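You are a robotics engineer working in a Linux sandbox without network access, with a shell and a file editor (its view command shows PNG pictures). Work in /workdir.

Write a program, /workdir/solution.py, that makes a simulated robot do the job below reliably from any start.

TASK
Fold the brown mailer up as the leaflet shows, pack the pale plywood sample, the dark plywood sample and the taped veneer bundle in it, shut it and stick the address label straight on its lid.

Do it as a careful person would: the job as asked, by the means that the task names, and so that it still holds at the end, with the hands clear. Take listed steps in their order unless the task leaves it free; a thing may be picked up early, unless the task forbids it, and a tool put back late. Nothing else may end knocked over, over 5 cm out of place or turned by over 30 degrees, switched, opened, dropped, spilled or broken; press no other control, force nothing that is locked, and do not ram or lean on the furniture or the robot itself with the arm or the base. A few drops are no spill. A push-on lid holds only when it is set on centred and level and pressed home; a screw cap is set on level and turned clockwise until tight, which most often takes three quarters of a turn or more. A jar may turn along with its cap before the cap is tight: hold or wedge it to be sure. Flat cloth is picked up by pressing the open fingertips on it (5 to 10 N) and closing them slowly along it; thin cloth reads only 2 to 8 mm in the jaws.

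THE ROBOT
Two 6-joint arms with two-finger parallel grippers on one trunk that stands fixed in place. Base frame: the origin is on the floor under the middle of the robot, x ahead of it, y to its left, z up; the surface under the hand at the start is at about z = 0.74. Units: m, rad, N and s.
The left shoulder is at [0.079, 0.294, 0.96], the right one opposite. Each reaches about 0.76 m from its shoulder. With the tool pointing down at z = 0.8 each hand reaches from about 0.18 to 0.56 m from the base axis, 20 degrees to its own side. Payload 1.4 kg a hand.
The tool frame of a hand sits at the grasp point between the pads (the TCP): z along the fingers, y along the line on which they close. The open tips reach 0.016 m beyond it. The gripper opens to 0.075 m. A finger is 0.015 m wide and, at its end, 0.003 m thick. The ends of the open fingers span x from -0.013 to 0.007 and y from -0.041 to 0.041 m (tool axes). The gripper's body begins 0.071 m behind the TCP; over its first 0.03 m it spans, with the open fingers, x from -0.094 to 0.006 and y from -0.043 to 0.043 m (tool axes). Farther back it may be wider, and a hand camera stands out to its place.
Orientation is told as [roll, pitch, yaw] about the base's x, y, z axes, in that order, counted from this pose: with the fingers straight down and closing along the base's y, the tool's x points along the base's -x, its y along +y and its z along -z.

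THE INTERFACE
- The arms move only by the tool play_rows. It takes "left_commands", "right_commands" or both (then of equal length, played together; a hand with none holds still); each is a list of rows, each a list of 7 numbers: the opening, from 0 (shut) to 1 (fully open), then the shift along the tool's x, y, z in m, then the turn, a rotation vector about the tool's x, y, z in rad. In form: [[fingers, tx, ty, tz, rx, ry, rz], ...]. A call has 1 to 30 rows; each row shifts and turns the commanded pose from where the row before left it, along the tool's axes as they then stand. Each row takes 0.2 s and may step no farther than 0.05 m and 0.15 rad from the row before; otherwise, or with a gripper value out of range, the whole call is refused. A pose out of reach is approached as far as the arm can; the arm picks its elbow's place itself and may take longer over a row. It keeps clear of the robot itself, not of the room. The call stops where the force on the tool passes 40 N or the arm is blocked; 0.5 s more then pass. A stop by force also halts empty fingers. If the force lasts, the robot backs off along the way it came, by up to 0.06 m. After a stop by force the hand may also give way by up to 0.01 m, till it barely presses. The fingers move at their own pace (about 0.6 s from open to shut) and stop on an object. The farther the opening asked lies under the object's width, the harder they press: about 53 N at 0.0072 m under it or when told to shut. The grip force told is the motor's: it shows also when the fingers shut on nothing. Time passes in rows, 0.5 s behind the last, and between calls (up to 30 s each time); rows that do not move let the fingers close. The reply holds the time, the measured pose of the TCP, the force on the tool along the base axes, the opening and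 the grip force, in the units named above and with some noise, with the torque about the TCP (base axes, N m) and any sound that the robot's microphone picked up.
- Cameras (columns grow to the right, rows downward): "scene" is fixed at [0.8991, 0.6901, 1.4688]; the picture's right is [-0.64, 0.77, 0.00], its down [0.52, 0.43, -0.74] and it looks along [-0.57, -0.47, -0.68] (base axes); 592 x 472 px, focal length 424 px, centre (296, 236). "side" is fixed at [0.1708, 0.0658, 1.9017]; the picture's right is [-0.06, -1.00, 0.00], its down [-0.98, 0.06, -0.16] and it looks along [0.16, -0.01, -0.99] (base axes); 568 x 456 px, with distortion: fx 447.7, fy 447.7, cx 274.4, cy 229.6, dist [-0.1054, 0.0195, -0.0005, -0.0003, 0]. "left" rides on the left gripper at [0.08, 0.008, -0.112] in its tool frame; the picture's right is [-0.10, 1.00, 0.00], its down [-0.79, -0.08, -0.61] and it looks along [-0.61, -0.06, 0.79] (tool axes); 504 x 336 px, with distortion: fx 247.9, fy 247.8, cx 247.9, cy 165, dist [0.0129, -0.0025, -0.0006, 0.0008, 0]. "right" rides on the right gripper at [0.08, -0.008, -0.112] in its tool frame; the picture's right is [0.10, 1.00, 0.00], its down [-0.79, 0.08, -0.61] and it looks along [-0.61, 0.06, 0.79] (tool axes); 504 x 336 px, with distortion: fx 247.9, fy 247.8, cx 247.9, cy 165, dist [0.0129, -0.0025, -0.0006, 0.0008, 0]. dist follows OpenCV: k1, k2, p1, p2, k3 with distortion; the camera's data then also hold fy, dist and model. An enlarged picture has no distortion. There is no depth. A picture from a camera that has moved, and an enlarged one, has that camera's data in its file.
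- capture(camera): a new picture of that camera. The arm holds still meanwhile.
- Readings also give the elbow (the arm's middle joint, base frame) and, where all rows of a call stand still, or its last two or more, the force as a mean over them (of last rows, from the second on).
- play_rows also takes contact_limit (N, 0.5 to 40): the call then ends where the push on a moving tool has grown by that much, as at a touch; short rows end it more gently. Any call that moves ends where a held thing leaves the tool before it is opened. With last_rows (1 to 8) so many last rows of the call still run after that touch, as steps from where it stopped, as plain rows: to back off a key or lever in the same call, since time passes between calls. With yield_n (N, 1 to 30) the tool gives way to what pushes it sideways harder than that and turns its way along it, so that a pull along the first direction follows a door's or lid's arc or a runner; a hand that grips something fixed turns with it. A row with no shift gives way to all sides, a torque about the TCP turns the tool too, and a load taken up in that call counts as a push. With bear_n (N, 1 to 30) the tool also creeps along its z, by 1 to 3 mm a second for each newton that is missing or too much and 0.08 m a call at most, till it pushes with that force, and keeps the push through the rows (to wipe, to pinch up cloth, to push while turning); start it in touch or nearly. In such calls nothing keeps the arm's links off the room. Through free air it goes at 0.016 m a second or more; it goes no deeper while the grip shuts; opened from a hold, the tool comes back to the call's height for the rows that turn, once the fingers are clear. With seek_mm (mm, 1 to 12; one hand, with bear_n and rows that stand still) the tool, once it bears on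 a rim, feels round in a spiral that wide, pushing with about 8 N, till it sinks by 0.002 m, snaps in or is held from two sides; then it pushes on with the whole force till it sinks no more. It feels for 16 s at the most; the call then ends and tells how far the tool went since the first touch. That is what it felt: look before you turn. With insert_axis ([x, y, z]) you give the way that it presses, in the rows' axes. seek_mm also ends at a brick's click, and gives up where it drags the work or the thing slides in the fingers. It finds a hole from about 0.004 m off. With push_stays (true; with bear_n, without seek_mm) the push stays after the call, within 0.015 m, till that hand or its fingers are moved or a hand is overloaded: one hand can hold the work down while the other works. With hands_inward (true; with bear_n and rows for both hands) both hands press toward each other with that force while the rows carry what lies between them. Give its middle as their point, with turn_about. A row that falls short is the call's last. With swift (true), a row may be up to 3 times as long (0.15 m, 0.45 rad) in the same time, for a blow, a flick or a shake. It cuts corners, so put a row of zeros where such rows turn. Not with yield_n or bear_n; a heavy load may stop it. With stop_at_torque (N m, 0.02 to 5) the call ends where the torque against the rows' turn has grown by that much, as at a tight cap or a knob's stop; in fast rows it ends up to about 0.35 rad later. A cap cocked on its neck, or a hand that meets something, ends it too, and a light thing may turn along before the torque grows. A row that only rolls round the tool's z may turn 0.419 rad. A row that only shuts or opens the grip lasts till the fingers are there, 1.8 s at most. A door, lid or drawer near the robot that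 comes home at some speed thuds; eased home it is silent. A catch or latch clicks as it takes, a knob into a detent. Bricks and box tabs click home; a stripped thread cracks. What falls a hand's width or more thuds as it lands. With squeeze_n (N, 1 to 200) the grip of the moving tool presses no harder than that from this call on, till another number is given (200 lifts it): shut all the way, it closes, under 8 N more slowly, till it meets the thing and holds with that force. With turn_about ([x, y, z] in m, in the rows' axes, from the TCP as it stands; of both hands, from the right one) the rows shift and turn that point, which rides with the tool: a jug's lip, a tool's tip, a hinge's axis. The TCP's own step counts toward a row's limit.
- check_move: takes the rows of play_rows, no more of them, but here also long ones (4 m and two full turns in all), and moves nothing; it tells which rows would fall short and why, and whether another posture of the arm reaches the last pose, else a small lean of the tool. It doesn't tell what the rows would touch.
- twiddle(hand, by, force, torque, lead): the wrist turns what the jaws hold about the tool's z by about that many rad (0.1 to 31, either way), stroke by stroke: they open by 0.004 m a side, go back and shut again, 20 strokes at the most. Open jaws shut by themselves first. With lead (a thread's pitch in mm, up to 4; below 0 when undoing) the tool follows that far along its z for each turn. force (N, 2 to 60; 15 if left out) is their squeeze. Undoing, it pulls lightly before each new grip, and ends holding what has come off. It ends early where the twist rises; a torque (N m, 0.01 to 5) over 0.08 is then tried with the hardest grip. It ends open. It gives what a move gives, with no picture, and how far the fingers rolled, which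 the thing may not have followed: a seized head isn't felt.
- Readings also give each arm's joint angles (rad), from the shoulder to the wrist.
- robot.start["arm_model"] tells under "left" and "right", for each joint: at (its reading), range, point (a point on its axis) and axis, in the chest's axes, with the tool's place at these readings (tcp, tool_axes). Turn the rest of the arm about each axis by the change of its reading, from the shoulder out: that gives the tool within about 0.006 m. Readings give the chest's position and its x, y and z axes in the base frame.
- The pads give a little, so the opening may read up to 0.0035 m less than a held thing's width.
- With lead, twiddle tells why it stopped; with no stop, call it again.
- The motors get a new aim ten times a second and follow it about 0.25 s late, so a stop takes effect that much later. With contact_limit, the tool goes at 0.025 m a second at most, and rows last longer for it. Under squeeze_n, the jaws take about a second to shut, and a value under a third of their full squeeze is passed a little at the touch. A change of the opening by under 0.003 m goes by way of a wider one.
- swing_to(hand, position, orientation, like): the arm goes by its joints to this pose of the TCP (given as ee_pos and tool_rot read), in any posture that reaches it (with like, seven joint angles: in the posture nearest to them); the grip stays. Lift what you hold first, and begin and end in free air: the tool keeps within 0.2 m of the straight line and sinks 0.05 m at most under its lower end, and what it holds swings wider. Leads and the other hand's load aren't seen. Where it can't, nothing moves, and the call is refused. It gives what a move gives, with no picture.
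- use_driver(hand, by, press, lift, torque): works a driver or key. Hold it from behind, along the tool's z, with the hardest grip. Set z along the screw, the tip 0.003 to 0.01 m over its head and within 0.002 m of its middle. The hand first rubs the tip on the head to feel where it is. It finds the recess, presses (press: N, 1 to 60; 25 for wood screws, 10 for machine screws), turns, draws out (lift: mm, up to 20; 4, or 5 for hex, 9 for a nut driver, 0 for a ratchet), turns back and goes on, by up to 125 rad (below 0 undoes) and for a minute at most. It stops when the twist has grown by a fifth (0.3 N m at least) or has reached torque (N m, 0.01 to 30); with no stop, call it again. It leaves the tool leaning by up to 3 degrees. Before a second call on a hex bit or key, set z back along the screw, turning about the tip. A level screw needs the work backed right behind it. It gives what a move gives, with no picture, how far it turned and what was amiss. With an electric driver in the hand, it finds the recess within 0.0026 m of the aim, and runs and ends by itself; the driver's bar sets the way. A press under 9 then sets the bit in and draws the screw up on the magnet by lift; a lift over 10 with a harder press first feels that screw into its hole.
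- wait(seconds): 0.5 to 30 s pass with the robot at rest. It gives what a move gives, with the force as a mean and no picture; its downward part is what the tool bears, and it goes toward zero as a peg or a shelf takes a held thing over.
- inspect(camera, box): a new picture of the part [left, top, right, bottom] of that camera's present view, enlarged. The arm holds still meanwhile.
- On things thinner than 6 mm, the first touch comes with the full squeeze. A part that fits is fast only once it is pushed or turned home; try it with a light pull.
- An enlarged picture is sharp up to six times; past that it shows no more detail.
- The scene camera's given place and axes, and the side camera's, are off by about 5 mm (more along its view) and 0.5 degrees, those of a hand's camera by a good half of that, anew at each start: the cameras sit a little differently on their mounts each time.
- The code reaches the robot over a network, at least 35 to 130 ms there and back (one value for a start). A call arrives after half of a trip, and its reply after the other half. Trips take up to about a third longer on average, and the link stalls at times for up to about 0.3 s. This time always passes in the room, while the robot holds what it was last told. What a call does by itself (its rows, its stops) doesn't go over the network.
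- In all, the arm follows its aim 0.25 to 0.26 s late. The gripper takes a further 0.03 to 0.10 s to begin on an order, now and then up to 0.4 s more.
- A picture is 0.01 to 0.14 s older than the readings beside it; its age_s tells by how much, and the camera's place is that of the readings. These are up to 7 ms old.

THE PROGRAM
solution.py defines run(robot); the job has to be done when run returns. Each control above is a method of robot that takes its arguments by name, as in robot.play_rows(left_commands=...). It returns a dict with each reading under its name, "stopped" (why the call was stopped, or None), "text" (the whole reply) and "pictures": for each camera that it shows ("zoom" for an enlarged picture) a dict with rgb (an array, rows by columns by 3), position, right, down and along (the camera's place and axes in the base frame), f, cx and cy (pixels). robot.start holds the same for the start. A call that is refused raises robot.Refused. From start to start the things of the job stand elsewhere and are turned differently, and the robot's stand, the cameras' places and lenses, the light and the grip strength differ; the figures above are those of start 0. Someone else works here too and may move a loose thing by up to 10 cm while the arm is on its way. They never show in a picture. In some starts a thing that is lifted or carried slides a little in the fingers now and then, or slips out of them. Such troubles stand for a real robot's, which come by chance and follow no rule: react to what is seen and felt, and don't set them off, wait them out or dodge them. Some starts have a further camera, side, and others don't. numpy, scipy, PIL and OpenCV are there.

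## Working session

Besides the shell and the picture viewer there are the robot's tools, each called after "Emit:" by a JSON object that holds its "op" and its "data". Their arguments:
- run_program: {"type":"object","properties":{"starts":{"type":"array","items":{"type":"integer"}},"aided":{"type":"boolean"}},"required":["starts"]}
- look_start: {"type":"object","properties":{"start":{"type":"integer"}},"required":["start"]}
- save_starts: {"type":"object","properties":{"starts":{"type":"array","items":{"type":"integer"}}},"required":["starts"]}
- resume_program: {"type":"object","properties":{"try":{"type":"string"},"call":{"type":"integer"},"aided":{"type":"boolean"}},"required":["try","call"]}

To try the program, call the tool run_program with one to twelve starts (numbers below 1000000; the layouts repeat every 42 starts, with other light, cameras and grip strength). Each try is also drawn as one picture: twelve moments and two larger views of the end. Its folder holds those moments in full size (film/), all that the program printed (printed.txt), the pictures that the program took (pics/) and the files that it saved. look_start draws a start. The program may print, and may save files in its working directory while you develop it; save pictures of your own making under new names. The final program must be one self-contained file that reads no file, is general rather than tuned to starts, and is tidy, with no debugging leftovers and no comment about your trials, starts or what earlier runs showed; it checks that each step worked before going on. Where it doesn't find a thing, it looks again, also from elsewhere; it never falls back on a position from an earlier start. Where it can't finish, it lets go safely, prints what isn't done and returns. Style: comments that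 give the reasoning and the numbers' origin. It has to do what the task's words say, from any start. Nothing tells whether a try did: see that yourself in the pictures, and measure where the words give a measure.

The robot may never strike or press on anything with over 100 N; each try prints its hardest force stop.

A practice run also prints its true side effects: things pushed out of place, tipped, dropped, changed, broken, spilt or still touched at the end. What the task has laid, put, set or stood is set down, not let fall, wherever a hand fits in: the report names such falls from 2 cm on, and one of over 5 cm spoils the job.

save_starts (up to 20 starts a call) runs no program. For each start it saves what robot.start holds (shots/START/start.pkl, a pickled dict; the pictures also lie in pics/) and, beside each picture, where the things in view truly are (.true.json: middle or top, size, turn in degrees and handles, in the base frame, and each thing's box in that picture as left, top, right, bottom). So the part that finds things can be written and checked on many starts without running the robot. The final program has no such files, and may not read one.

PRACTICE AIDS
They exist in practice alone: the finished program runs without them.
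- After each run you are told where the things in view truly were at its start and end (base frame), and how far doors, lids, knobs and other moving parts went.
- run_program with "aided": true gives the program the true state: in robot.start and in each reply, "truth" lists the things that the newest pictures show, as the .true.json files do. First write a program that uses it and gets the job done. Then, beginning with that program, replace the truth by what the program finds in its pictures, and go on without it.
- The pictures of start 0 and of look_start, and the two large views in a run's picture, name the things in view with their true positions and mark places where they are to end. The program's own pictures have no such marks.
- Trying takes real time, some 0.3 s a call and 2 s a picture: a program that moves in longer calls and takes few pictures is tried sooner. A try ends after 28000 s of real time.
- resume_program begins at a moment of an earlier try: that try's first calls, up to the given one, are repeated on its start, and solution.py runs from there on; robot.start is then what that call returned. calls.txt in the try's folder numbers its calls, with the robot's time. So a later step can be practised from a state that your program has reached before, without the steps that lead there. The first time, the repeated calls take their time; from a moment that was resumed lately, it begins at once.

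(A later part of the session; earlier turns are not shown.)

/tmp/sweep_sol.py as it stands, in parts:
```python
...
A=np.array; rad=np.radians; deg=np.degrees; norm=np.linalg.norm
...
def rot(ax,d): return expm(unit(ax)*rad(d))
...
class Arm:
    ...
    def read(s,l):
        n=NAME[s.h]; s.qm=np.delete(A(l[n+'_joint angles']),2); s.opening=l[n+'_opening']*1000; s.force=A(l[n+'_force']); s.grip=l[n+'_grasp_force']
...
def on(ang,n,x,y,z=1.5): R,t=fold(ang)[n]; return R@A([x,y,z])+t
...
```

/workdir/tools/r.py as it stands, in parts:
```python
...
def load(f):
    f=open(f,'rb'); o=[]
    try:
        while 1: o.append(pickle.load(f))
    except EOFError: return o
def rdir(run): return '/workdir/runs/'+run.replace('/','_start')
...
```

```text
truly, at the end (base frame, m): brown mailer middle [0.424, 0.223, 0.741], turned -105.0 degrees; pale plywood sample middle [0.425, 0.222, 0.77], turned -17.0 degrees; brown mailer inside top [0.427, 0.222, 0.743], turned -105.0 degrees; dark plywood sample middle [0.433, 0.249, 0.752], turned -16.0 degrees; taped veneer bundle middle [0.416, 0.187, 0.752], turned -16.0 degrees; address label middle [0.465, -0.414, 0.74], turned 74.0 degrees; brown mailer front wall middle [0.363, 0.239, 0.773], turned to 88.2 degrees (shut 90.0, open 0.0); brown mailer tuck flap middle [0.371, 0.237, 0.772], turned to 80.5 degrees (shut 90.0, open 0.0); brown mailer lid middle [0.432, 0.221, 0.802], turned to 98.3 degrees (shut 90.0, open 0.0); brown mailer left wall top middle [0.45, 0.32, 0.805], turned to 79.9 degrees (shut 90.0, open 0.0); brown mailer right wall top middle [0.398, 0.126, 0.805], turned to 82.5 degrees (shut 90.0, open 0.0); brown mailer left front ear middle [0.416, 0.329, 0.773], turned to 89.5 degrees (shut 90.0, open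 0.0); brown mailer right front ear middle [0.364, 0.135, 0.773], turned to 89.5 degrees (shut 90.0, open 0.0); brown mailer left lid wing middle [0.455, 0.306, 0.779], turned to 97.9 degrees (shut 90.0, open 0.0); brown mailer right lid wing middle [0.409, 0.137, 0.779], turned to 102.9 degrees (shut 90.0, open 0.0); brown mailer left inner wall middle [0.449, 0.316, 0.775], turned to 99.3 degrees (shut 90.0, open 0.0)
truly, parts that move: brown mailer left front ear turns from 90 (shut) to 0 (open) degrees: -0 at the start, -14.1 to 140.9 on the way, 89.5 at the end; brown mailer right inner wall turns from 90 (shut) to 0 (open) degrees: 0 at the start, -0.8 to 111.3 on the way, 96.8 at the end; brown mailer right wall top turns from 90 (shut) to 0 (open) degrees: 0 at the start, -0.9 to 88 on the way, 82.5 at the end; brown mailer right outer wall turns from 90 (shut) to 0 (open) degrees: 0 at the start, -0.9 to 90.4 on the way, 89.6 at the end; brown mailer right front ear turns from 90 (shut) to 0 (open) degrees: -0 at the start, -14.1 to 142.7 on the way, 89.5 at the end; brown mailer left outer wall turns from 90 (shut) to 0 (open) degrees: 0 at the start, -0.7 to 90.4 on the way, 89.6 at the end; brown mailer left wall top turns from 90 (shut) to 0 (open) degrees: 0 at the start, 0 to 90.6 on the way, 79.9 at the end; brown mailer left inner wall turns from 90 (shut) to 0 (open) degrees: 0 at the start, 0 to 109.1 on the way, 99.3 at the end

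start 272: the program ran to its end; ended at 1577 s after 872 calls; force stops 0; side effects: none; picture: runs/069_start272/film.png
truly, at the start (base frame, m): brown mailer middle [0.269, 0.174, 0.741], turned -113.0 degrees; pale plywood sample middle [0.396, 0.525, 0.749], turned 65.0 degrees; brown mailer inside top [0.273, 0.172, 0.743], turned -113.0 degrees; dark plywood sample middle [0.5, 0.34, 0.749], turned -9.0 degrees; taped veneer bundle middle [0.394, -0.124, 0.749], turned -63.0 degrees; address label middle [0.546, -0.133, 0.815], turned -97.0 degrees; brown mailer right back ear middle [0.304, 0.021, 0.741], turned to 0.0 degrees (shut 90.0, open 0.0); brown mailer left front ear middle [0.234, 0.327, 0.741], turned to -0.0 degrees (shut 90.0, open 0.0); brown mailer right outer wall middle [0.217, 0.049, 0.741], turned to 0.0 degrees (shut 90.0, open 0.0); brown mailer right wall top middle [0.203, 0.017, 0.741], turned to 0.0 degrees (shut 90.0, open 0.0); brown mailer left outer wall middle [0.321, 0.298, 0.741], turned to 0.0 degrees (shut 90.0, open 0.0); brown mailer right inner wall middle [0.19, -0.015, 0.741], turned to 0.0 degrees (shut 90.0, open 0.0); brown mailer left wall top middle [0.335, 0.33, 0.741], turned to 0.0 degrees (shut 90.0, open 0.0); brown mailer left inner wall middle [0.348, 0.362, 0.741], turned to 0.0 degrees (shut 90.0, open 0.0); brown mailer front wall middle [0.184, 0.21, 0.741], turned to 0.0 degrees (shut 90.0, open 0.0); brown mailer right lid wing middle [0.396, -0.004, 0.741], turned to 0.0 degrees (shut 90.0, open 0.0)
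truly, at the end (base frame, m): brown mailer middle [0.426, 0.136, 0.741], turned -74.0 degrees; pale plywood sample middle [0.417, 0.164, 0.752], turned 15.0 degrees; brown mailer inside top [0.429, 0.137, 0.743], turned -74.0 degrees; dark plywood sample middle [0.424, 0.138, 0.77], turned 16.0 degrees; taped veneer bundle middle [0.438, 0.108, 0.752], turned 16.0 degrees; address label middle [0.434, 0.122, 0.803], turned -74.0 degrees; brown mailer left wall top middle [0.398, 0.232, 0.805], turned to 79.5 degrees (shut 90.0, open 0.0); brown mailer left front ear middle [0.364, 0.223, 0.772], turned to 89.5 degrees (shut 90.0, open 0.0); brown mailer left outer wall middle [0.397, 0.235, 0.773], turned to 89.6 degrees (shut 90.0, open 0.0); brown mailer left inner wall middle [0.399, 0.229, 0.775], turned to 99.7 degrees (shut 90.0, open 0.0); brown mailer left lid wing middle [0.409, 0.224, 0.779], turned to 97.5 degrees (shut 90.0, open 0.0); brown mailer left back ear middle [0.434, 0.243, 0.775], turned to 89.5 degrees (shut 90.0, open 0.0); brown mailer lid middle [0.434, 0.138, 0.802], turned to 98.5 degrees (shut 90.0, open 0.0); brown mailer front wall middle [0.366, 0.119, 0.773], turned to 88.4 degrees (shut 90.0, open 0.0); brown mailer tuck flap middle [0.373, 0.121, 0.772], turned to 80.3 degrees (shut 90.0, open 0.0); brown mailer back wall middle [0.488, 0.154, 0.773], turned to 83.7 degrees (shut 90.0, open 0.0)
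truly, parts that move: brown mailer right back ear turns from 90 (shut) to 0 (open) degrees: 0 at the start, -0.1 to 148.5 on the way, 89.7 at the end; brown mailer left front ear turns from 90 (shut) to 0 (open) degrees: -0 at the start, -18.4 to 151.2 on the way, 89.5 at the end; brown mailer right outer wall turns from 90 (shut) to 0 (open) degrees: 0 at the start, 0 to 90.4 on the way, 89.6 at the end; brown mailer right wall top turns from 90 (shut) to 0 (open) degrees: 0 at the start, 0 to 98.4 on the way, 80.9 at the end; brown mailer left outer wall turns from 90 (shut) to 0 (open) degrees: 0 at the start, 0 to 90.4 on the way, 89.6 at the end; brown mailer right inner wall turns from 90 (shut) to 0 (open) degrees: 0 at the start, 0 to 110.5 on the way, 98.3 at the end; brown mailer left wall top turns from 90 (shut) to 0 (open) degrees: 0 at the start, -0.8 to 88.9 on the way, 79.5 at the end; brown mailer left inner wall turns from 90 (shut) to 0 (open) degrees: 0 at the start, -0.6 to 110.1 on the way, 99.7 at the end

start 273: the program ran to its end; ended at 1132 s after 637 calls; force stops 0; side effects: none; picture: runs/069_start273/film.png
truly, at the start (base frame, m): brown mailer middle [0.424, 0.069, 0.741], turned -72.0 degrees; pale plywood sample middle [0.517, 0.344, 0.749], turned 96.0 degrees; brown mailer inside top [0.428, 0.07, 0.743], turned -72.0 degrees; dark plywood sample middle [0.635, 0.337, 0.749], turned -38.0 degrees; taped veneer bundle middle [0.514, -0.28, 0.749], turned 65.0 degrees; address label middle [0.656, -0.276, 0.815], turned -59.0 degrees; brown mailer right front ear middle [0.376, -0.08, 0.741], turned to -0.0 degrees (shut 90.0, open 0.0); brown mailer front wall middle [0.336, 0.04, 0.741], turned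 to 0.0 degrees (shut 90.0, open 0.0); brown mailer right outer wall middle [0.465, -0.06, 0.741], turned to 0.0 degrees (shut 90.0, open 0.0); brown mailer right wall top middle [0.476, -0.093, 0.741], turned to 0.0 degrees (shut 90.0, open 0.0); brown mailer right inner wall middle [0.487, -0.125, 0.741], turned to 0.0 degrees (shut 90.0, open 0.0); brown mailer left inner wall middle [0.361, 0.263, 0.741], turned to 0.0 degrees (shut 90.0, open 0.0); brown mailer left front ear middle [0.298, 0.162, 0.741], turned to -0.0 degrees (shut 90.0, open 0.0); brown mailer left wall top middle [0.372, 0.231, 0.741], turned to 0.0 degrees (shut 90.0, open 0.0); brown mailer right back ear middle [0.55, -0.024, 0.741], turned to 0.0 degrees (shut 90.0, open 0.0); brown mailer left outer wall middle [0.382, 0.197, 0.741], turned to 0.0 degrees (shut 90.0, open 0.0)
truly, at the end (base frame, m): brown mailer middle [0.432, 0.022, 0.741], turned -74.0 degrees; pale plywood sample middle [0.43, 0.054, 0.752], turned 19.0 degrees; brown mailer inside top [0.436, 0.023, 0.743], turned -74.0 degrees; dark plywood sample middle [0.439, 0.026, 0.77], turned 15.0 degrees; taped veneer bundle middle [0.445, -0.007, 0.752], turned 16.0 degrees; address label middle [0.656, -0.276, 0.815], turned -59.0 degrees; brown mailer left wall top middle [0.404, 0.118, 0.805], turned to 79.7 degrees (shut 90.0, open 0.0); brown mailer left outer wall middle [0.404, 0.121, 0.773], turned to 89.6 degrees (shut 90.0, open 0.0); brown mailer left inner wall middle [0.406, 0.115, 0.775], turned to 99.6 degrees (shut 90.0, open 0.0); brown mailer left lid wing middle [0.416, 0.107, 0.779], turned to 102.9 degrees (shut 90.0, open 0.0); brown mailer right front ear middle [0.425, -0.084, 0.773], turned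 to 89.5 degrees (shut 90.0, open 0.0); brown mailer right wall top middle [0.459, -0.075, 0.805], turned to 86.4 degrees (shut 90.0, open 0.0); brown mailer right outer wall middle [0.46, -0.078, 0.773], turned to 89.5 degrees (shut 90.0, open 0.0); brown mailer right inner wall middle [0.458, -0.071, 0.774], turned to 92.9 degrees (shut 90.0, open 0.0); brown mailer lid middle [0.44, 0.024, 0.802], turned to 98.0 degrees (shut 90.0, open 0.0); brown mailer right lid wing middle [0.464, -0.061, 0.779], turned to 98.3 degrees (shut 90.0, open 0.0)
truly, parts that move: brown mailer right front ear turns from 90 (shut) to 0 (open) degrees: -0 at the start, -19 to 145.1 on the way, 89.5 at the end; brown mailer front wall turns from 90 (shut) to 0 (open) degrees: 0 at the start, 0 to 143.2 on the way, 87.1 at the end; brown mailer right outer wall turns from 90 (shut) to 0 (open) degrees: 0 at the start, 0 to 90.4 on the way, 89.5 at the end; brown mailer right wall top turns from 90 (shut) to 0 (open) degrees: 0 at the start, 0 to 98.1 on the way, 86.4 at the end; brown mailer right inner wall turns from 90 (shut) to 0 (open) degrees: 0 at the start, 0 to 111.1 on the way, 92.9 at the end; brown mailer left inner wall turns from 90 (shut) to 0 (open) degrees: 0 at the start, 0 to 109.6 on the way, 99.6 at the end; brown mailer left front ear turns from 90 (shut) to 0 (open) degrees: -0 at the start, -7.1 to 146.7 on the way, 89.5 at the end; brown mailer left wall top turns from 90 (shut) to 0 (open) degrees: 0 at the start, 0 to 90 on the way, 79.7 at the end

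start 274: the program ran to its end; ended at 1172 s after 655 calls; force stops 0; side effects: none; picture: runs/069_start274/film.png
truly, at the start (base frame, m): brown mailer middle [0.444, 0.091, 0.741], turned -112.0 degrees; pale plywood sample middle [0.376, 0.432, 0.749], turned 25.0 degrees; brown mailer inside top [0.447, 0.089, 0.743], turned -112.0 degrees; dark plywood sample middle [0.536, 0.424, 0.749], turned -114.0 degrees; taped veneer bundle middle [0.258, -0.342, 0.749], turned 106.0 degrees; address label middle [0.585, -0.187, 0.815], turned -123.0 degrees; brown mailer left front ear middle [0.406, 0.243, 0.741], turned to -0.0 degrees (shut 90.0, open 0.0); brown mailer front wall middle [0.357, 0.125, 0.741], turned to 0.0 degrees (shut 90.0, open 0.0); brown mailer right front ear middle [0.311, 0.006, 0.741], turned to -0.0 degrees (shut 90.0, open 0.0); brown mailer right inner wall middle [0.368, -0.099, 0.741], turned to 0.0 degrees (shut 90.0, open 0.0); brown mailer left outer wall middle [0.494, 0.216, 0.741], turned to 0.0 degrees (shut 90.0, open 0.0); brown mailer right wall top middle [0.38, -0.067, 0.741], turned to 0.0 degrees (shut 90.0, open 0.0); brown mailer right outer wall middle [0.393, -0.035, 0.741], turned to 0.0 degrees (shut 90.0, open 0.0); brown mailer left wall top middle [0.507, 0.248, 0.741], turned to 0.0 degrees (shut 90.0, open 0.0); brown mailer left inner wall middle [0.52, 0.28, 0.741], turned to 0.0 degrees (shut 90.0, open 0.0); brown mailer right back ear middle [0.481, -0.062, 0.741], turned to 0.0 degrees (shut 90.0, open 0.0)
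truly, at the end (base frame, m): brown mailer middle [0.429, 0.033, 0.741], turned -75.0 degrees; pale plywood sample middle [0.421, 0.06, 0.752], turned 15.0 degrees; brown mailer inside top [0.433, 0.034, 0.743], turned -75.0 degrees; dark plywood sample middle [0.436, 0.0, 0.752], turned -163.0 degrees; taped veneer bundle middle [0.432, 0.034, 0.77], turned -163.0 degrees; address label middle [0.439, 0.015, 0.804], turned -75.0 degrees; brown mailer left wall top middle [0.403, 0.13, 0.805], turned to 86.5 degrees (shut 90.0, open 0.0); brown mailer left front ear middle [0.369, 0.121, 0.773], turned to 89.5 degrees (shut 90.0, open 0.0); brown mailer left outer wall middle [0.402, 0.133, 0.773], turned to 89.5 degrees (shut 90.0, open 0.0); brown mailer left inner wall middle [0.404, 0.126, 0.774], turned to 92.8 degrees (shut 90.0, open 0.0); brown mailer left lid wing middle [0.414, 0.119, 0.779], turned to 102.8 degrees (shut 90.0, open 0.0); brown mailer left back ear middle [0.439, 0.14, 0.774], turned to 89.5 degrees (shut 90.0, open 0.0); brown mailer right wall top middle [0.455, -0.064, 0.805], turned to 80.4 degrees (shut 90.0, open 0.0); brown mailer right front ear middle [0.421, -0.073, 0.773], turned to 89.5 degrees (shut 90.0, open 0.0); brown mailer lid middle [0.436, 0.035, 0.802], turned to 98.1 degrees (shut 90.0, open 0.0); brown mailer front wall middle [0.368, 0.017, 0.773], turned to 88.0 degrees (shut 90.0, open 0.0)
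truly, parts that move: brown mailer left front ear turns from 90 (shut) to 0 (open) degrees: -0 at the start, -24 to 138.8 on the way, 89.5 at the end; brown mailer front wall turns from 90 (shut) to 0 (open) degrees: 0 at the start, 0 to 145 on the way, 88 at the end; brown mailer right front ear turns from 90 (shut) to 0 (open) degrees: -0 at the start, -24 to 142 on the way, 89.5 at the end; brown mailer right inner wall turns from 90 (shut) to 0 (open) degrees: 0 at the start, 0 to 110 on the way, 98.9 at the end; brown mailer left outer wall turns from 90 (shut) to 0 (open) degrees: 0 at the start, 0 to 90.4 on the way, 89.5 at the end; brown mailer right wall top turns from 90 (shut) to 0 (open) degrees: 0 at the start, 0 to 98.3 on the way, 80.4 at the end; brown mailer right outer wall turns from 90 (shut) to 0 (open) degrees: 0 at the start, 0 to 90.4 on the way, 89.6 at the end; brown mailer left wall top turns from 90 (shut) to 0 (open) degrees: 0 at the start, 0 to 88.2 on the way, 86.5 at the end

start 275: the program ran to its end; ended at 1262 s after 705 calls; force stops 0; side effects: none; picture: runs/069_start275/film.png
truly, at the start (base frame, m): brown mailer middle [0.284, 0.049, 0.741], turned -114.0 degrees; pale plywood sample middle [0.318, 0.443, 0.749], turned 36.0 degrees; brown mailer inside top [0.288, 0.047, 0.743], turned -114.0 degrees; dark plywood sample middle [0.554, 0.274, 0.749], turned 118.0 degrees; taped veneer bundle middle [0.416, -0.386, 0.749], turned -14.0 degrees; address label middle [0.549, -0.256, 0.815], turned -78.0 degrees; brown mailer right back ear middle [0.317, -0.105, 0.741], turned to 0.0 degrees (shut 90.0, open 0.0); brown mailer left front ear middle [0.251, 0.202, 0.741], turned to -0.0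 degrees (shut 90.0, open 0.0); brown mailer right outer wall middle [0.23, -0.075, 0.741], turned to 0.0 degrees (shut 90.0, open 0.0); brown mailer right wall top middle [0.216, -0.107, 0.741], turned to 0.0 degrees (shut 90.0, open 0.0); brown mailer right lid wing middle [0.408, -0.131, 0.741], turned to 0.0 degrees (shut 90.0, open 0.0); brown mailer left outer wall middle [0.338, 0.172, 0.741], turned to 0.0 degrees (shut 90.0, open 0.0); brown mailer right inner wall middle [0.203, -0.138, 0.741], turned to 0.0 degrees (shut 90.0, open 0.0); brown mailer left wall top middle [0.352, 0.204, 0.741], turned to 0.0 degrees (shut 90.0, open 0.0); brown mailer left inner wall middle [0.366, 0.236, 0.741], turned to 0.0 degrees (shut 90.0, open 0.0); brown mailer back wall middle [0.37, 0.012, 0.741], turned to -0.0 degrees (shut 90.0, open 0.0)
truly, at the end (base frame, m): brown mailer middle [0.425, 0.03, 0.741], turned -96.0 degrees; pale plywood sample middle [0.432, 0.057, 0.752], turned -6.0 degrees; brown mailer inside top [0.429, 0.03, 0.743], turned -96.0 degrees; dark plywood sample middle [0.43, 0.026, 0.77], turned 173.0 degrees; taped veneer bundle middle [0.426, -0.006, 0.752], turned -7.0 degrees; address label middle [0.549, -0.256, 0.815], turned -78.0 degrees; brown mailer tuck flap middle [0.37, 0.036, 0.873], turned to 46.7 degrees (shut 90.0, open 0.0); brown mailer left lid wing middle [0.438, 0.117, 0.823], turned to 101.6 degrees (shut 90.0, open 0.0); brown mailer left wall top middle [0.434, 0.13, 0.805], turned to 80.6 degrees (shut 90.0, open 0.0); brown mailer right lid wing middle [0.421, -0.057, 0.823], turned to 102.6 degrees (shut 90.0, open 0.0); brown mailer right wall top middle [0.415, -0.069, 0.805], turned to 84.6 degrees (shut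 90.0, open 0.0); brown mailer left outer wall middle [0.435, 0.133, 0.773], turned to 89.6 degrees (shut 90.0, open 0.0); brown mailer left inner wall middle [0.434, 0.126, 0.775], turned to 98.6 degrees (shut 90.0, open 0.0); brown mailer right front ear middle [0.38, -0.066, 0.773], turned to 89.5 degrees (shut 90.0, open 0.0); brown mailer lid middle [0.444, 0.028, 0.841], turned to 57.7 degrees (shut 90.0, open 0.0); brown mailer right outer wall middle [0.415, -0.073, 0.773], turned to 89.6 degrees (shut 90.0, open 0.0)
truly, parts that move: brown mailer right back ear turns from 90 (shut) to 0 (open) degrees: 0 at the start, 0 to 145.2 on the way, 89.5 at the end; brown mailer left front ear turns from 90 (shut) to 0 (open) degrees: -0 at the start, -21.7 to 145.6 on the way, 89.5 at the end; brown mailer right outer wall turns from 90 (shut) to 0 (open) degrees: 0 at the start, -0.5 to 90.4 on the way, 89.6 at the end; brown mailer right wall top turns from 90 (shut) to 0 (open) degrees: 0 at the start, -0.2 to 88.2 on the way, 84.6 at the end; brown mailer right lid wing turns from 90 (shut) to 0 (open) degrees: 0 at the start, 0 to 172 on the way, 102.6 at the end; brown mailer left outer wall turns from 90 (shut) to 0 (open) degrees: 0 at the start, -1.5 to 90.4 on the way, 89.6 at the end; brown mailer right inner wall turns from 90 (shut) to 0 (open) degrees: 0 at the start, 0 to 110.1 on the way, 94.7 at the end; brown mailer left wall top turns from 90 (shut) to 0 (open) degrees: 0 at the start, -0.3 to 98.4 on the way, 80.6 at the end

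start 276: the program ran to its end; ended at 1134 s after 646 calls; force stops 0; side effects: none; picture: runs/069_start276/film.png
truly, at the start (base frame, m): brown mailer middle [0.424, -0.046, 0.741], turned -108.0 degrees; pale plywood sample middle [0.482, 0.287, 0.749], turned -141.0 degrees; brown mailer inside top [0.428, -0.048, 0.743], turned -108.0 degrees; dark plywood sample middle [0.63, 0.301, 0.749], turned 179.0 degrees; taped veneer bundle middle [0.507, -0.392, 0.749], turned 119.0 degrees; address label middle [0.647, -0.325, 0.815], turned -116.0 degrees; brown mailer right inner wall middle [0.36, -0.24, 0.741], turned to 0.0 degrees (shut 90.0, open 0.0); brown mailer right wall top middle [0.371, -0.208, 0.741], turned to 0.0 degrees (shut 90.0, open 0.0); brown mailer left front ear middle [0.377, 0.103, 0.741], turned to -0.0 degrees (shut 90.0, open 0.0); brown mailer left inner wall middle [0.488, 0.147, 0.741], turned to 0.0 degrees (shut 90.0, open 0.0); brown mailer right outer wall middle [0.382, -0.175, 0.741], turned to 0.0 degrees (shut 90.0, open 0.0); brown mailer right front ear middle [0.297, -0.139, 0.741], turned to -0.0 degrees (shut 90.0, open 0.0); brown mailer left wall top middle [0.478, 0.115, 0.741], turned to 0.0 degrees (shut 90.0, open 0.0)
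truly, at the end (base frame, m): brown mailer middle [0.423, -0.005, 0.741], turned -102.0 degrees; pale plywood sample middle [0.43, 0.024, 0.752], turned 165.0 degrees; brown mailer inside top [0.427, -0.006, 0.743], turned -102.0 degrees; dark plywood sample middle [0.427, -0.009, 0.77], turned 168.0 degrees; taped veneer bundle middle [0.419, -0.038, 0.752], turned 168.0 degrees; address label middle [0.423, -0.019, 0.804], turned -103.0 degrees; brown mailer right wall top middle [0.402, -0.103, 0.805], turned to 79.3 degrees (shut 90.0, open 0.0); brown mailer right front ear middle [0.367, -0.096, 0.773], turned to 89.5 degrees (shut 90.0, open 0.0); brown mailer right outer wall middle [0.401, -0.106, 0.773], turned to 89.6 degrees (shut 90.0, open 0.0); brown mailer left wall top middle [0.444, 0.093, 0.805], turned to 80.4 degrees (shut 90.0, open 0.0); brown mailer right inner wall middle [0.402, -0.099, 0.775], turned to 100.0 degrees (shut 90.0, open 0.0); brown mailer left front ear middle [0.41, 0.1, 0.773], turned to 89.5 degrees (shut 90.0, open 0.0); brown mailer right lid wing middle [0.413, -0.092, 0.779], turned to 101.6 degrees (shut 90.0, open 0.0); brown mailer right back ear middle [0.438, -0.111, 0.775], turned to 89.5 degrees (shut 90.0, open 0.0); brown mailer left outer wall middle [0.445, 0.096, 0.773], turned to 89.6 degrees (shut 90.0, open 0.0); brown mailer left inner wall middle [0.443, 0.089, 0.775], turned to 98.9 degrees (shut 90.0, open 0.0)
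truly, parts that move: brown mailer right inner wall turns from 90 (shut) to 0 (open) degrees: 0 at the start, 0 to 111.6 on the way, 100 at the end; brown mailer right wall top turns from 90 (shut) to 0 (open) degrees: 0 at the start, 0 to 89.5 on the way, 79.3 at the end; brown mailer left front ear turns from 90 (shut) to 0 (open) degrees: -0 at the start, -17 to 145 on the way, 89.5 at the end; brown mailer left inner wall turns from 90 (shut) to 0 (open) degrees: 0 at the start, -0.2 to 107.7 on the way, 98.9 at the end; brown mailer right outer wall turns from 90 (shut) to 0 (open) degrees: 0 at the start, -0.3 to 90.4 on the way, 89.6 at the end; brown mailer right front ear turns from 90 (shut) to 0 (open) degrees: -0 at the start, -5.5 to 148.5 on the way, 89.5 at the end; brown mailer left wall top turns from 90 (shut) to 0 (open) degrees: 0 at the start, -0.3 to 97.8 on the way, 80.4 at the end; brown mailer right back ear turns from 90 (shut) to 0 (open) degrees: 0 at the start, 0 to 148.7 on the way, 89.5 at the end

start 279: the program ran to its end; ended at 1316 s after 755 calls; force stops 0; side effects: none; picture: runs/069_start279/film.png
truly, at the start (base frame, m): brown mailer middle [0.468, 0.027, 0.741], turned -175.0 degrees; pale plywood sample middle [0.27, 0.331, 0.749], turned -107.0 degrees; brown mailer inside top [0.468, 0.023, 0.743], turned -175.0 degrees; dark plywood sample middle [0.537, 0.278, 0.749], turned 23.0 degrees; taped veneer bundle middle [0.292, -0.281, 0.749], turned -153.0 degrees; address label middle [0.477, -0.439, 0.815], turned -93.0 degrees; brown mailer right lid wing middle [0.368, -0.168, 0.741], turned to 0.0 degrees (shut 90.0, open 0.0); brown mailer right back ear middle [0.349, -0.075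, 0.741], turned to 0.0 degrees (shut 90.0, open 0.0); brown mailer right wall top middle [0.299, 0.012, 0.741], turned to 0.0 degrees (shut 90.0, open 0.0); brown mailer right inner wall middle [0.265, 0.01, 0.741], turned to 0.0 degrees (shut 90.0, open 0.0); brown mailer right outer wall middle [0.333, 0.015, 0.741], turned to 0.0 degrees (shut 90.0, open 0.0); brown mailer lid middle [0.483, -0.157, 0.741], turned to -0.0 degrees (shut 90.0, open 0.0); brown mailer right front ear middle [0.333, 0.107, 0.741], turned to -0.0 degrees (shut 90.0, open 0.0); brown mailer back wall middle [0.476, -0.066, 0.741], turned to -0.0 degrees (shut 90.0, open 0.0); brown mailer tuck flap middle [0.491, -0.245, 0.741], turned to -0.0 degrees (shut 90.0, open 0.0); brown mailer front wall middle [0.46, 0.119, 0.741], turned to 0.0 degrees (shut 90.0, open 0.0)
truly, at the end (base frame, m): brown mailer middle [0.439, -0.022, 0.741], turned -106.0 degrees; pale plywood sample middle [0.449, 0.006, 0.752], turned 163.0 degrees; brown mailer inside top [0.443, -0.023, 0.743], turned -106.0 degrees; dark plywood sample middle [0.44, -0.024, 0.77], turned -16.0 degrees; taped veneer bundle middle [0.436, -0.055, 0.752], turned -15.0 degrees; address label middle [0.441, -0.042, 0.804], turned -106.0 degrees; brown mailer right wall top middle [0.411, -0.119, 0.805], turned to 80.4 degrees (shut 90.0, open 0.0); brown mailer right front ear middle [0.377, -0.109, 0.773], turned to 89.5 degrees (shut 90.0, open 0.0); brown mailer right outer wall middle [0.41, -0.122, 0.773], turned to 89.6 degrees (shut 90.0, open 0.0); brown mailer right inner wall middle [0.412, -0.115, 0.775], turned to 98.8 degrees (shut 90.0, open 0.0); brown mailer right lid wing middle [0.422, -0.108, 0.779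], turned to 102.9 degrees (shut 90.0, open 0.0); brown mailer right back ear middle [0.447, -0.129, 0.774], turned to 89.5 degrees (shut 90.0, open 0.0); brown mailer left wall top middle [0.466, 0.074, 0.804], turned to 92.9 degrees (shut 90.0, open 0.0); brown mailer left front ear middle [0.433, 0.084, 0.773], turned to 89.5 degrees (shut 90.0, open 0.0); brown mailer left outer wall middle [0.467, 0.077, 0.773], turned to 89.5 degrees (shut 90.0, open 0.0); brown mailer left inner wall middle [0.465, 0.07, 0.773], turned to 86.5 degrees (shut 90.0, open 0.0)
truly, parts that move: brown mailer right lid wing turns from 90 (shut) to 0 (open) degrees: 0 at the start, 0 to 172 on the way, 102.9 at the end; brown mailer right back ear turns from 90 (shut) to 0 (open) degrees: 0 at the start, 0 to 148.3 on the way, 89.5 at the end; brown mailer right wall top turns from 90 (shut) to 0 (open) degrees: 0 at the start, -0.2 to 95.4 on the way, 80.4 at the end; brown mailer right inner wall turns from 90 (shut) to 0 (open) degrees: 0 at the start, -0.1 to 110.7 on the way, 98.8 at the end; brown mailer right outer wall turns from 90 (shut) to 0 (open) degrees: 0 at the start, -1.2 to 90.4 on the way, 89.6 at the end; brown mailer lid turns from 90 (shut) to 0 (open) degrees: -0 at the start, -6.7 to 97.3 on the way, 97.3 at the end; brown mailer right front ear turns from 90 (shut) to 0 (open) degrees: -0 at the start, -7.2 to 139.3 on the way, 89.5 at the end; brown mailer back wall turns from 90 (shut) to 0 (open) degrees: -0 at the start, -0.1 to 90.9 on the way, 84.9 at the end
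```

```bash
cd /workdir; for s in 261 268 269 271 273 275; do tools/brief.sh 069 $s; done; grep -h -E "^(FAIL|RETRY)" /tmp/sweep/*.txt | head -0; for f in /tmp/sweep/*.txt; do echo $(basename $f) $(grep -E "^(FAIL|RETRY|Trace|start)" $f | cut -c1-70); done
```

```text
== 069_start261
 cal10/10 cal10/10 [374,82,-106]  | WALL: fw=3 !reach RETRY short !reach  | WALL: fw=3 !reach RETRY short !reach  | WALL: fw=3 !reach RETRY short  FAIL crease the front wall [3] 11
== 069_start268
 cal10/10 cal10/10 [416,137,-86]  | WALL: fw=5 fw26 | WALL: fw=13 fw85 lfe-8 rfe-8 | EARS: lbe=0 lbe86 | EARS: rbe=inf Ts carry [409,173,-111]  rbe=1 [403,177,-110] rbe88
WALL: lbe=inf Ts Ts Tt carry [379,275,-117]  lbe=11 !reach RETRY stopped !reach bw45
EARS: lfe=2 ! stopped in row 24 (left hand): the arm was blocked (ar RETRY stopped !reach 
EARS: lfe=3 ! stopped in row 18 (left hand): the arm was blocked (ar RETRY stopped !reach 
EARS: lfe=3 ! stopped in row 22 (left hand): the arm was blocked (ar RETRY stopped !reach  FAIL fold the front ears [1, 1, 1, 1, 1, 3] 80
== 069_start269
 cal9/10 cal10/10 [496,139,-143]  | WALL: fw=2 fw32 | WALL: fw=3 fw81 | EARS: rbe=0 [495,144,-142] rbe85 | EARS: lbe=inf Tf Ts carry [437,106,-106]  lbe=2 lbe88
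WALL: rbe=10 bw42 | EARS: lfe=0 lfe88 | EARS: rfe=0 rfe87 | SIDES: row=0 [422,114,-105] row25 | SIDES: low=1 [419,107,-105] low27 | IN: row=8 carry [418,71,-105]  low=3 !click bw83 low0
IN: row=4 !click row0 | SAMPL: fir=0 Tf  | SAMPL: sec=0 Ts  | SAMPL: thi=1 Tt  | WINGS: llw=1 fw88 llw103 | WINGS: rlw=2 rlw98 | FLAP: tf=2 tf51 | LID: l=3 !slip [409,61,-104] l99 tf77 | LID: l=inf RETRY the arms find no way  | LID: l=inf RETRY the arms find no way  FAIL shut the lid [1, 1, 1, 1, 1, 1, 1, 1, 1, 1, 1, 1, 1, 1, 1, 1, 1, 
== 069_start271
 cal10/10 cal10/10 [401,102,-97]  | WALL: fw=1 fw31 | WALL: fw=16 Ts Ts Ts haul [418,44,-107]  fw=8 fw83
EARS: rbe=1 rbe86 | EARS: lbe=2 lbe87 | WALL: rbe=4 bw45 | EARS: lfe=0 lfe83 | EARS: rfe=1 rfe83 | SIDES: row=0 [407,56,-105] row24 | SIDES: low=0 [403,49,-105] low25 | IN: low=2 !click bw83 low0 | IN: row=inf carry [422,11,-106]  row=3 !slip riw69 row50 rwt46
IN: row=2  | IN: row=2 !click row0 rwt0 | SAMPL: sec=0 Ts Ts  | SAMPL: fir=3 Tf  | SAMPL: thi=13 carry [425,228,-105]  thi=11 Tt 
SAMPL: thi=0 Tt  | WINGS: rlw=0 rlw105 | WINGS: llw=7 llw95 | FLAP: tf=0 [430,226,-105] tf46 | LID: l=4 !slip l94 tf87 | LABEL: lab=0 !reach RETRY short !reach  | LABEL: lab=0 RETRY the label is not on its feeder 
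LABEL: lab=0 !reach RETRY short !reach  FAIL stick the label [1, 1, 1, 1, 1, 1, 1, 1, 1, 1, 3, 1, 1, 2, 1, 1, 
== 069_start273
 cal10/10 cal10/10 [432,59,-72]  | WALL: fw=4 !slip fw30 | WALL: fw=5 fw84 | EARS: lbe=0 lbe84 | EARS: rbe=2 rbe90 rfe-7 | WALL: lbe=9 bw44 | EARS: rfe=0 rfe87 | EARS: lfe=1 lfe85 | SIDES: low=0 [422,40,-74] low24 | SIDES: row=0 [417,46,-73] row26 | IN: row=2 !click bw84 row0 | IN: low=inf carry [438,7,-72]  low=2 !slip !click low0
SAMPL: fir=0 Tf  | SAMPL: sec=0 Ts  | SAMPL: thi=1 Tt Tt  | WINGS: llw=2 llw102 | WINGS: rlw=2 rlw98 | FLAP: tf=4 tf52 | LID: l=2 !slip [440,12,-74] l98 tf78 | LID: l=inf RETRY the arms find no way  | LID: l=inf RETRY the arms find no way  FAIL shut the lid [1, 1, 1, 1, 1, 1, 1, 1, 1, 1, 1, 1, 1, 1, 1, 1, 1, 
== 069_start275
 cal10/10 cal10/10 [290,50,-114]  | WALL: fw=9 Tt haul [404,76,-107]  fw=0 fw32 | WALL: fw=8 fw85 lfe-9 rfe-10 | EARS: lbe=1 lbe83 | EARS: rbe=1 rbe85 | WALL: rbe=5 bw45 | EARS: lfe=0 lfe86 | EARS: rfe=2 rfe82 | SIDES: low=0 [394,69,-108] low26 | SIDES: row=9 carry [432,70,-108]  row=0 [431,79,-107] row26
IN: low=2 !click bw84 low0 | IN: row=3 !click row0 | SAMPL: fir=0 Tf  | SAMPL: sec=0 Ts  | SAMPL: thi=0 Tt !slip RETRY stopped Tt  | WINGS: rlw=2 rlw102 | WINGS: llw=2 llw99 | FLAP: tf=3 tf50 | LID: l=3 [402,34,-96] l27 tf91 | LID: l=2 [432,30,-96] l57 tf46 | LID: l=inf RETRY the arms find no way  FAIL shut the lid [1, 1, 1, 1, 1, 1, 1, 1, 1, 1, 1, 1, 1, 1, 1, 1, 1, 
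1.txt start 1 time 865 cpu 28
10.txt start 10 time 866 cpu 39
11.txt start 11 time 826 cpu 38
12.txt start 12 time 825 cpu 23
13.txt start 13 time 946 cpu 50
14.txt start 14 time 899 cpu 21
18.txt start 18 time 813 cpu 27
25.txt start 25 time 250 cpu 9 RETRY the arms find no way FAIL ['STEP fold the back ears 249.7\n']
26.txt start 26 time 359 cpu 59 RETRY the arms find no way FAIL ['STEP raise the back wall 358.9\n']
28.txt start 28 time 919 cpu 44
29.txt start 29 time 44 cpu 5 RETRY a sample lies out of reach FAIL ['STEP crease the front wall 4.3\n']
3.txt start 3 time 834 cpu 38
30.txt start 30 time 944 cpu 37
31.txt start 31 time 953 cpu 88
32.txt start 32 time 861 cpu 43
33.txt start 33 time 755 cpu 41
34.txt start 34 time 922 cpu 59
35.txt start 35 time 823 cpu 60
36.txt start 36 time 909 cpu 48
37.txt start 37 time 807 cpu 58
38.txt start 38 time 961 cpu 53
39.txt start 39 time 788 cpu 25
4.txt start 4 time 947 cpu 102
40.txt start 40 time 1057 cpu 42
41.txt start 41 time 869 cpu 36
5.txt start 5 time 852 cpu 26
6.txt start 6 time 823 cpu 28
7.txt start 7 time 801 cpu 31
8.txt start 8 time 843 cpu 35
```

```bash
cd /workdir; echo == 261; sed -n '/^STEP/,$p' runs/069_start261/log.txt | head -24 | cut -c1-330; echo == 268; grep -n -B3 -A3 "!!" runs/069_start268/log.txt | cut -c1-420 | head -48; echo == 271;  sed -n '/^STEP stick/,$p' runs/069_start271/log.txt | head -24 | cut -c1-420
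```

```text
== 261
STEP crease the front wall 97.7
cost fw 3.2
plan ear fw 3.2 right (1, -1, 1, 20) 60 hold [-44.  -44.    4.5] [ 0.  0. -1.] 56
hold 110.0 L[-44 -46 5] d[0 -2 1] F[-2 -1 22] o56 box[0 -11 1]0/0 
   !! right hand out of reach, approached as far as the arm can: row 1 (row 1: the arm would meet the robot's body; short by 0.017 m and 0.035 rad)
 111.3 R[124 -55 32] d[2 3 16] F[0 1 1] o69 
anchor 112.2 [0. 0. 0. 0. 0. 0.] [-0.1  0.   0.   0.   0.  -0.1] 
RETRY short
   !! right hand out of reach, approached as far as the arm can: row 1 (row 1: the arm would meet the robot's body; short by 0.017 m and 0.0 rad)
 117.2 R[126 -92 30] d[-22 2 -66] F[0 1 -1] o75 box[1 -11 2]0/0 
anchor refused it found no way there; nothing moved
anchor 124.8 [-0.1  0.5  0.   0.3  0.  -0.4] [ 0.   0.4  0.   0.2  0.1 -0.3] 
   fit row 2 [-0.5]
ANG 124.8 q0.97 [ 373.   81. -105.]   err[10.3 -3.2  0.5] 
STEP crease the front wall 124.8
cost fw 3.4
plan ear fw 3.4 right (1, -1, 1, 20) 60 hold [-66.  -44.    4.5] [ 0.1 -0.2 -1. ] 56
hold 137.8 L[-68 -45 7] d[-2 -1 2] F[-2 -1 22] o56 box[0 -11 1]-1/0 
   !! right hand out of reach, approached as far as the arm can: row 1 (row 1: the arm would meet the robot's body; short by 0.022 m and 0.035 rad)
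 139.1 R[126 -55 34] d[4 3 18] F[0 -1 0] o69 
anchor 139.9 [0. 0. 0. 0. 0. 0.] [ 0.   0.   0.   0.1 -0.1 -0.1] 
RETRY short
   !! right hand out of reach, approached as far as the arm can: row 1 (row 1: the arm would meet the robot's body; short by 0.012 m and 0.0 rad)
 145.0 R[129 -93 36] d[-21 2 -62] F[-2 0 -2] o75 box[1 -11 1]0/0 
== 268
184-top 583.4 L[-105 28 35] d[-4 -1 -4] F[-1 3 7] o2 R[32 -65 40] d[0 -2 3] F[0 -1 8] o2 
185-ease 586.4 L[-103 53 48] d[-1 -2 -2] F[2 -2 4] o2 bw=51
186-ease 590.5 R[33 -65 39] d[1 -2 1] F[-2 0 2] o2 bw=44
187:   !! left hand out of reach, approached as far as the arm can: row 13 (row 13: the arm would meet the other arm; short by 0.036 m and 0.14 rad) | stopped in row 13 (left hand): the arm was blocked (arm near the other arm); the commanded pose is now the measured one
188-anchor 597.3 [0. 0. 0. 0. 0. 0.] [ 0.1  0.   0.   0.1  0.  -0.1] 
189-anchor 598.1 [0. 0. 0. 0. 0. 0.] [-0.1  0.   0.   0.   0.   0. ] 
190- 598.1 L[27 -66 340] d[1 0 0] F[0 0 1] o75 box[-6 -2 1]1/0 
191-   q [69. 51. 70. 17. 96.  5.]
192-RETRY stopped
193:   !! left hand out of reach, approached as far as the arm can: row 3 (row 3: the arm would meet the other arm; short by 0.026 m and 0.087 rad)
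194- 601.7 L[53 -77 293] d[-14 11 16] F[-1 -1 1] o75 
195-anchor 602.5 [0. 0. 0. 0. 0. 0.] [ 0.1  0.   0.  -0.1  0.1  0.3] 
196-anchor refused it found no way there; nothing moved
--
213-top 652.8 L[-22 6 42] d[-4 -11 23] F[-3 2 -1] R[29 -68 41] d[-3 -4 4] F[-3 -1 9] o3 
214-out 656.1 L[-148 -5 42] d[-26 10 24] F[3 -1 0] 
215-ease 658.8 R[30 -66 40] d[-2 -3 3] F[-6 -1 4] o3 box[-6 -4 2]0/0 
216:   !! stopped in row 24 (left hand): the arm was blocked (arm near the other arm); the commanded pose is now the measured one
217-anchor 667.8 [0. 0. 0. 0. 0. 0.] [0. 0. 0. 0. 0. 0.] 
218-anchor 668.6 [0. 0. 0. 0. 0. 0.] [0. 0. 0. 0. 0. 0.] 
219- 668.6 L[27 -70 332] d[0 0 0] F[0 0 -1] o75 box[-6 -4 1]0/0 
220-   q [69. 51. 71. 16. 96.  5.]
221-RETRY stopped
222:   !! left hand out of reach, approached as far as the arm can: row 3 (row 3: the arm would meet the other arm; short by 0.018 m and 0.087 rad)
223- 672.4 L[56 -83 292] d[-11 5 15] F[-1 0 1] o75 
224-anchor 673.2 [0. 0. 0. 0. 0. 0.] [0. 0. 0. 0. 0. 0.] 
225-anchor refused it found no way there; nothing moved
--
242-top 716.9 L[-64 -25 39] d[-3 -11 20] F[-2 2 -1] R[29 -67 40] d[-2 -3 3] F[1 0 10] o2 
243-out 719.1 L[-141 -16 36] d[-17 0 19] F[-4 2 -2] 
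244-ease 721.8 R[30 -65 39] d[-2 -2 1] F[0 -1 3] o2 
245:   !! stopped in row 18 (left hand): the arm was blocked (arm near the other arm); the commanded pose is now the measured one
246-anchor 729.8 [0. 0. 0. 0. 0. 0.] [0.  0.  0.  0.  0.1 0. ] 
247-anchor 730.6 [0. 0. 0. 0. 0. 0.] [0. 0. 0. 0. 0. 0.] 
248- 730.6 L[18 -66 345] d[0 0 0] F[0 0 -1] o75 
249-   q [69. 52. 70. 17. 96.  5.]
250-RETRY stopped
251:   !! left hand out of reach, approached as far as the arm can: row 3 (row 3: the arm would meet the other arm; short by 0.021 m and 0.087 rad)
252- 734.3 L[54 -79 294] d[-12 6 17] F[0 0 1] o75 
253-anchor 735.1 [0. 0. 0. 0. 0. 0.] [-0.1  0.  -0.1  0.   0.1  0.1] 
254-anchor refused it found no way there; nothing moved
--
271-top 778.1 L[-37 -2 43] d[-3 -7 25] F[-2 3 -1] R[29 -67 41] d[-3 -3 4] F[-1 0 10] o2 
272-out 781.0 L[-144 -11 40] d[-20 6 23] F[-2 1 -1] 
273-ease 783.7 R[29 -66 41] d[-3 -3 3] F[-1 -1 2] o2 box[-6 -3 2]0/0 
274:   !! stopped in row 22 (left hand): the arm was blocked (arm near the other arm); the commanded pose is now the measured one
275-anchor 792.3 [0. 0. 0. 0. 0. 0.] [0.1 0.  0.  0.  0.  0. ] 
276-anchor 793.1 [0. 0. 0. 0. 0. 0.] [-0.1  0.   0.1  0.  -0.1  0. ] 
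== 271
STEP stick the label 1380.0
cost label 0
LABEL [ 522.6 -312.2 -116.1] 1.8263649 0.8913043478067109
plan label 4.8 [-0.4  0.8 -0.5] [-0.5  0.6 -0.6] [-0.  -0.2 -1. ]
at 1390.7 R[488 198 75] d[0 1 0] F[-1 -1 1] o28 box[3 -6 1]0/0 
held 1393.5 L[2 -158 276] d[0 -1 1] F[0 0 -1] o75 R[487 203 83] d[-1 6 8] F[0 -2 2] 
peel 1397.0 R[491 211 154] d[0 1 1] F[0 0 -1] 
   !! right hand out of reach, approached as far as the arm can: row 16 (row 16: the arm would meet the other arm; short by 0.009 m and 0.0 rad)
 1400.8 R[26 8 155] d[5 8 -1] F[5 0 -1] 
anchor 1401.6 [0. 0. 0. 0. 0. 0.] [ 0.   0.1  0.  -0.3 -0.1 -0.1] 
RETRY short
   !! right hand out of reach, approached as far as the arm can: row 1 (row 1: the arm would meet the other arm; short by 0.003 m and 0.0 rad)
 1403.2 R[34 0 155] d[-26 34 -40] F[-5 0 -1] 
anchor 1403.9 [0. 0. 0. 0. 0. 0.] [-0.1  0.1 -0.1  0.3 -0.1  0. ] 
   fit bw 3 [-1.5]
   fit bw 4 [-1.5]
   fit fw 2 [-1.5]
   fit bw 3 [-1.5]
   fit bw 4 [-1.5]
   fit fw 3 [-1.5]
ANG 1408.1 q0.90 [ 431.  225. -105.] fw=88 bw=84 l=94 tf=87  err[ 6.7  1.6 -0.1] l-4 tf+7
STEP stick the label 1408.1
cost label 0
LABEL [ 488.8 -355.4  -52.4] 1.0561808 0.13953488371768524
```

```bash
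cd /workdir; sed -n '/^STEP shut/,/^ANG/p' runs/069_start275/log.txt | head -44 | grep -v "^  " | cut -c1-130; for s in 254 267 269 271 272 273 274 276 279; do echo $s $(python3 - <<E
exec(open('/workdir/tools/r.py').read())
r=[e for e in load(rdir('069/$s')+'/rec.pkl') if e[0].startswith('close')]; y0=None; o=[]; last={e[0]:e for e in r}
for k in range(2,11):
    e=last[f'close{k}']; a=e[1]['ang']; m=e[1]['th']['brown mailer']; y=A(m['centre'][:2])@rot(Z,e[1]['box'][2])[:2,1]*1000; y0=y0 or y; t=on(a,'tf',0,303.2)
    o.append(f"{a['l']:.0f}/{a['tf']:.0f}/{y-y0:.0f}"+(f"({t[1]:.0f},{t[2]:.0f})" if 6<k<9 else''))
print(' '.join(o))
E
); done
```

```text
STEP shut the lid 1113.8
cost l 3.4
plan close 3.4 right [  0.   69.7 175.6] [-0.6  0.  -0.8] [56, 56, 60, 61, 55, 47, 49, 48, 47, 47, 45, 41, 44, 48, 75, 75, 75, 75,
at 1122.0 R[6 110 226] d[1 -1 1] F[0 1 0] o56 box[2 -7 1]0/0 
close0 1123.5 R[2 92 202] d[2 -4 -5] F[2 0 0] o60 l=8 tf=65
close1 1125.2 R[2 79 185] d[2 -5 -7] F[-2 1 2] o61 l=14 tf=84
close1 1126.0 R[3 79 185] d[3 -5 -7] F[1 -2 2] o61 
close1 1126.8 R[3 80 186] d[3 -4 -6] F[2 0 1] o61 
close2 1128.5 R[3 79 177] d[3 10 1] F[-1 2 4] o55 l=10 tf=105
close2 1129.4 R[3 79 177] d[3 9 1] F[-1 1 4] o55 
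close2 1130.2 R[3 77 175] d[3 7 0] F[0 1 3] o55 
close3 1131.4 R[1 53 161] d[1 -2 1] F[-3 2 4] o47 l=16 tf=113
close3 1132.2 R[1 51 158] d[1 -3 -2] F[0 2 5] o47 tf=115
close4 1133.7 R[2 34 143] d[2 -1 -1] F[-3 2 6] o48 box[3 -7 1]0/0 l=32
close5 1134.9 R[3 19 132] d[3 1 -4] F[-2 0 5] o49 box[3 -6 1]0/0 l=45
close6 1136.6 R[4 14 124] d[4 7 -3] F[-2 1 2] o55 box[4 -4 1]-1/0 
close7 1137.7 R[4 4 117] d[4 6 -3] F[-1 0 3] o55 box[4 -5 1]-1/0 l=54
close8 1138.7 R[4 -2 108] d[4 8 -2] F[-1 1 3] o55 l=61
close9 1139.7 R[5 -11 101] d[5 6 -4] F[-1 2 3] o55 box[6 -8 1]-1/0 bw=86 l=64
close10 1141.1 R[-2 -4 116] d[-1 9 14] F[3 -1 5] o55 box[1 -9 1]-1/0 l=52
close10 1141.9 R[-2 -4 116] d[-2 8 14] F[2 0 7] o55 
close10 1142.7 R[-2 -4 116] d[-2 8 14] F[2 0 7] o55 box[0 -10 1]-1/0 
close11 1144.3 R[-6 9 129] d[-6 19 27] F[3 1 12] o55 box[-4 -11 1]-1/0 l=41
close11 1145.2 R[-5 9 129] d[-5 19 27] F[4 1 11] o55 
close11 1146.0 R[-6 8 128] d[-6 19 26] F[5 2 10] o55 
close12 1147.5 R[-12 -2 116] d[-12 6 17] F[2 2 11] o75 box[-13 -21 1]-2/0 l=52 tf=91
close12 1148.3 R[-12 -3 115] d[-12 6 17] F[4 0 12] o75 
close12 1149.1 R[-12 -3 115] d[-12 6 17] F[2 3 12] o75 
close13 1149.9 R[-12 -4 114] d[-12 5 22] F[4 -1 15] o75 
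close13 1150.7 R[-12 -4 114] d[-12 5 22] F[4 -1 14] o75 box[-13 -21 2]-2/0 
close13 1151.5 R[-12 -3 114] d[-12 5 22] F[3 -1 14] o75 
close14 1152.6 R[-12 0 111] d[-11 9 26] F[6 -2 16] o75 box[-13 -21 4]-2/3 l=58 tilt=3
close14 1153.4 R[-11 1 112] d[-11 10 27] F[5 -2 15] o75 box[-13 -21 5]-2/3 
close14 1154.2 R[-12 0 112] d[-12 9 27] F[5 -1 14] o75 box[-13 -20 5]-2/3 
close15 1155.3 R[-14 5 108] d[-14 13 31] F[5 -2 16] o75 box[-14 -19 11]-3/9 l=66 tilt=9
close15 1156.1 R[-14 5 108] d[-14 15 31] F[5 -1 17] o75 box[-15 -19 10]-3/9 
close15 1156.9 R[-14 5 109] d[-14 15 32] F[4 -1 15] o75 
press 1158.1 R[-14 7 117] d[1 3 9] F[-1 -1 11] o75 box[-14 -18 2]-2/1 l=53 tilt=0
pressed 1173.7 L[-258 -135 299] d[-3 0 1] F[0 -1 0] o75 R[-14 7 117] d[1 3 9] F[-1 -1 11] o75 box[-14 -18 2]-2/0 
off 1176.6 R[16 -4 126] d[-13 9 17] F[-4 2 1] o75 box[14 -39 1]-1/0 l=40 tf=88
anchor 1183.6 [ 0.7  0.8  0.5 -1.6  0.4  0.5] [ 0.   0.4  0.5 -0.2  0.3  0. ] 
ANG 1183.6 q0.86 [402.  34. -96.] fw=88 bw=84 l=27 tf=91  err[ 7.7  0.7 -0.3] tf+27
STEP shut the lid 1183.6
cost l 2.9
254 15/99/0 21/115/-1 31/115/1 43/115/1 54/114/3 61/113/3(-42,76) 71/109/5(-47,57) 75/106/5 81/93/5
267 13/106/0 18/115/0 32/115/1 52/109/5 62/106/11 68/103/13(-53,64) 73/101/13(-54,52) 77/98/14 77/94/15
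269 14/106/0 21/114/0 33/114/1 46/115/1 56/112/5 65/111/4(-45,68) 73/111/5(-45,52) 76/112/5 82/92/7
271 11/105/0 23/112/0 32/115/0 44/115/0 54/115/0 62/115/0(-40,73) 71/115/0(-40,57) 76/102/8 79/93/10
272 14/105/0 23/114/0 29/115/0 45/114/2 55/114/2 62/112/2(-44,72) 72/105/3(-51,54) 75/105/4 77/94/5
273 12/106/0 25/114/0 32/115/1 46/114/7 56/113/7 65/110/8(-47,67) 72/107/8(-49,54) 74/108/9 82/92/10
274 14/107/0 16/115/0 35/115/2 52/108/6 57/111/8 62/111/8(-46,71) 71/108/11(-49,54) 76/99/13 78/94/13
276 13/104/0 29/109/0 36/113/9 48/112/9 59/109/9 65/106/9(-51,67) 71/107/9(-50,54) 75/103/10 82/93/12
279 11/109/0 17/115/0 32/115/2 44/115/2 56/112/7 62/110/7(-46,71) 72/107/9(-50,52) 78/97/12 78/94/13
```

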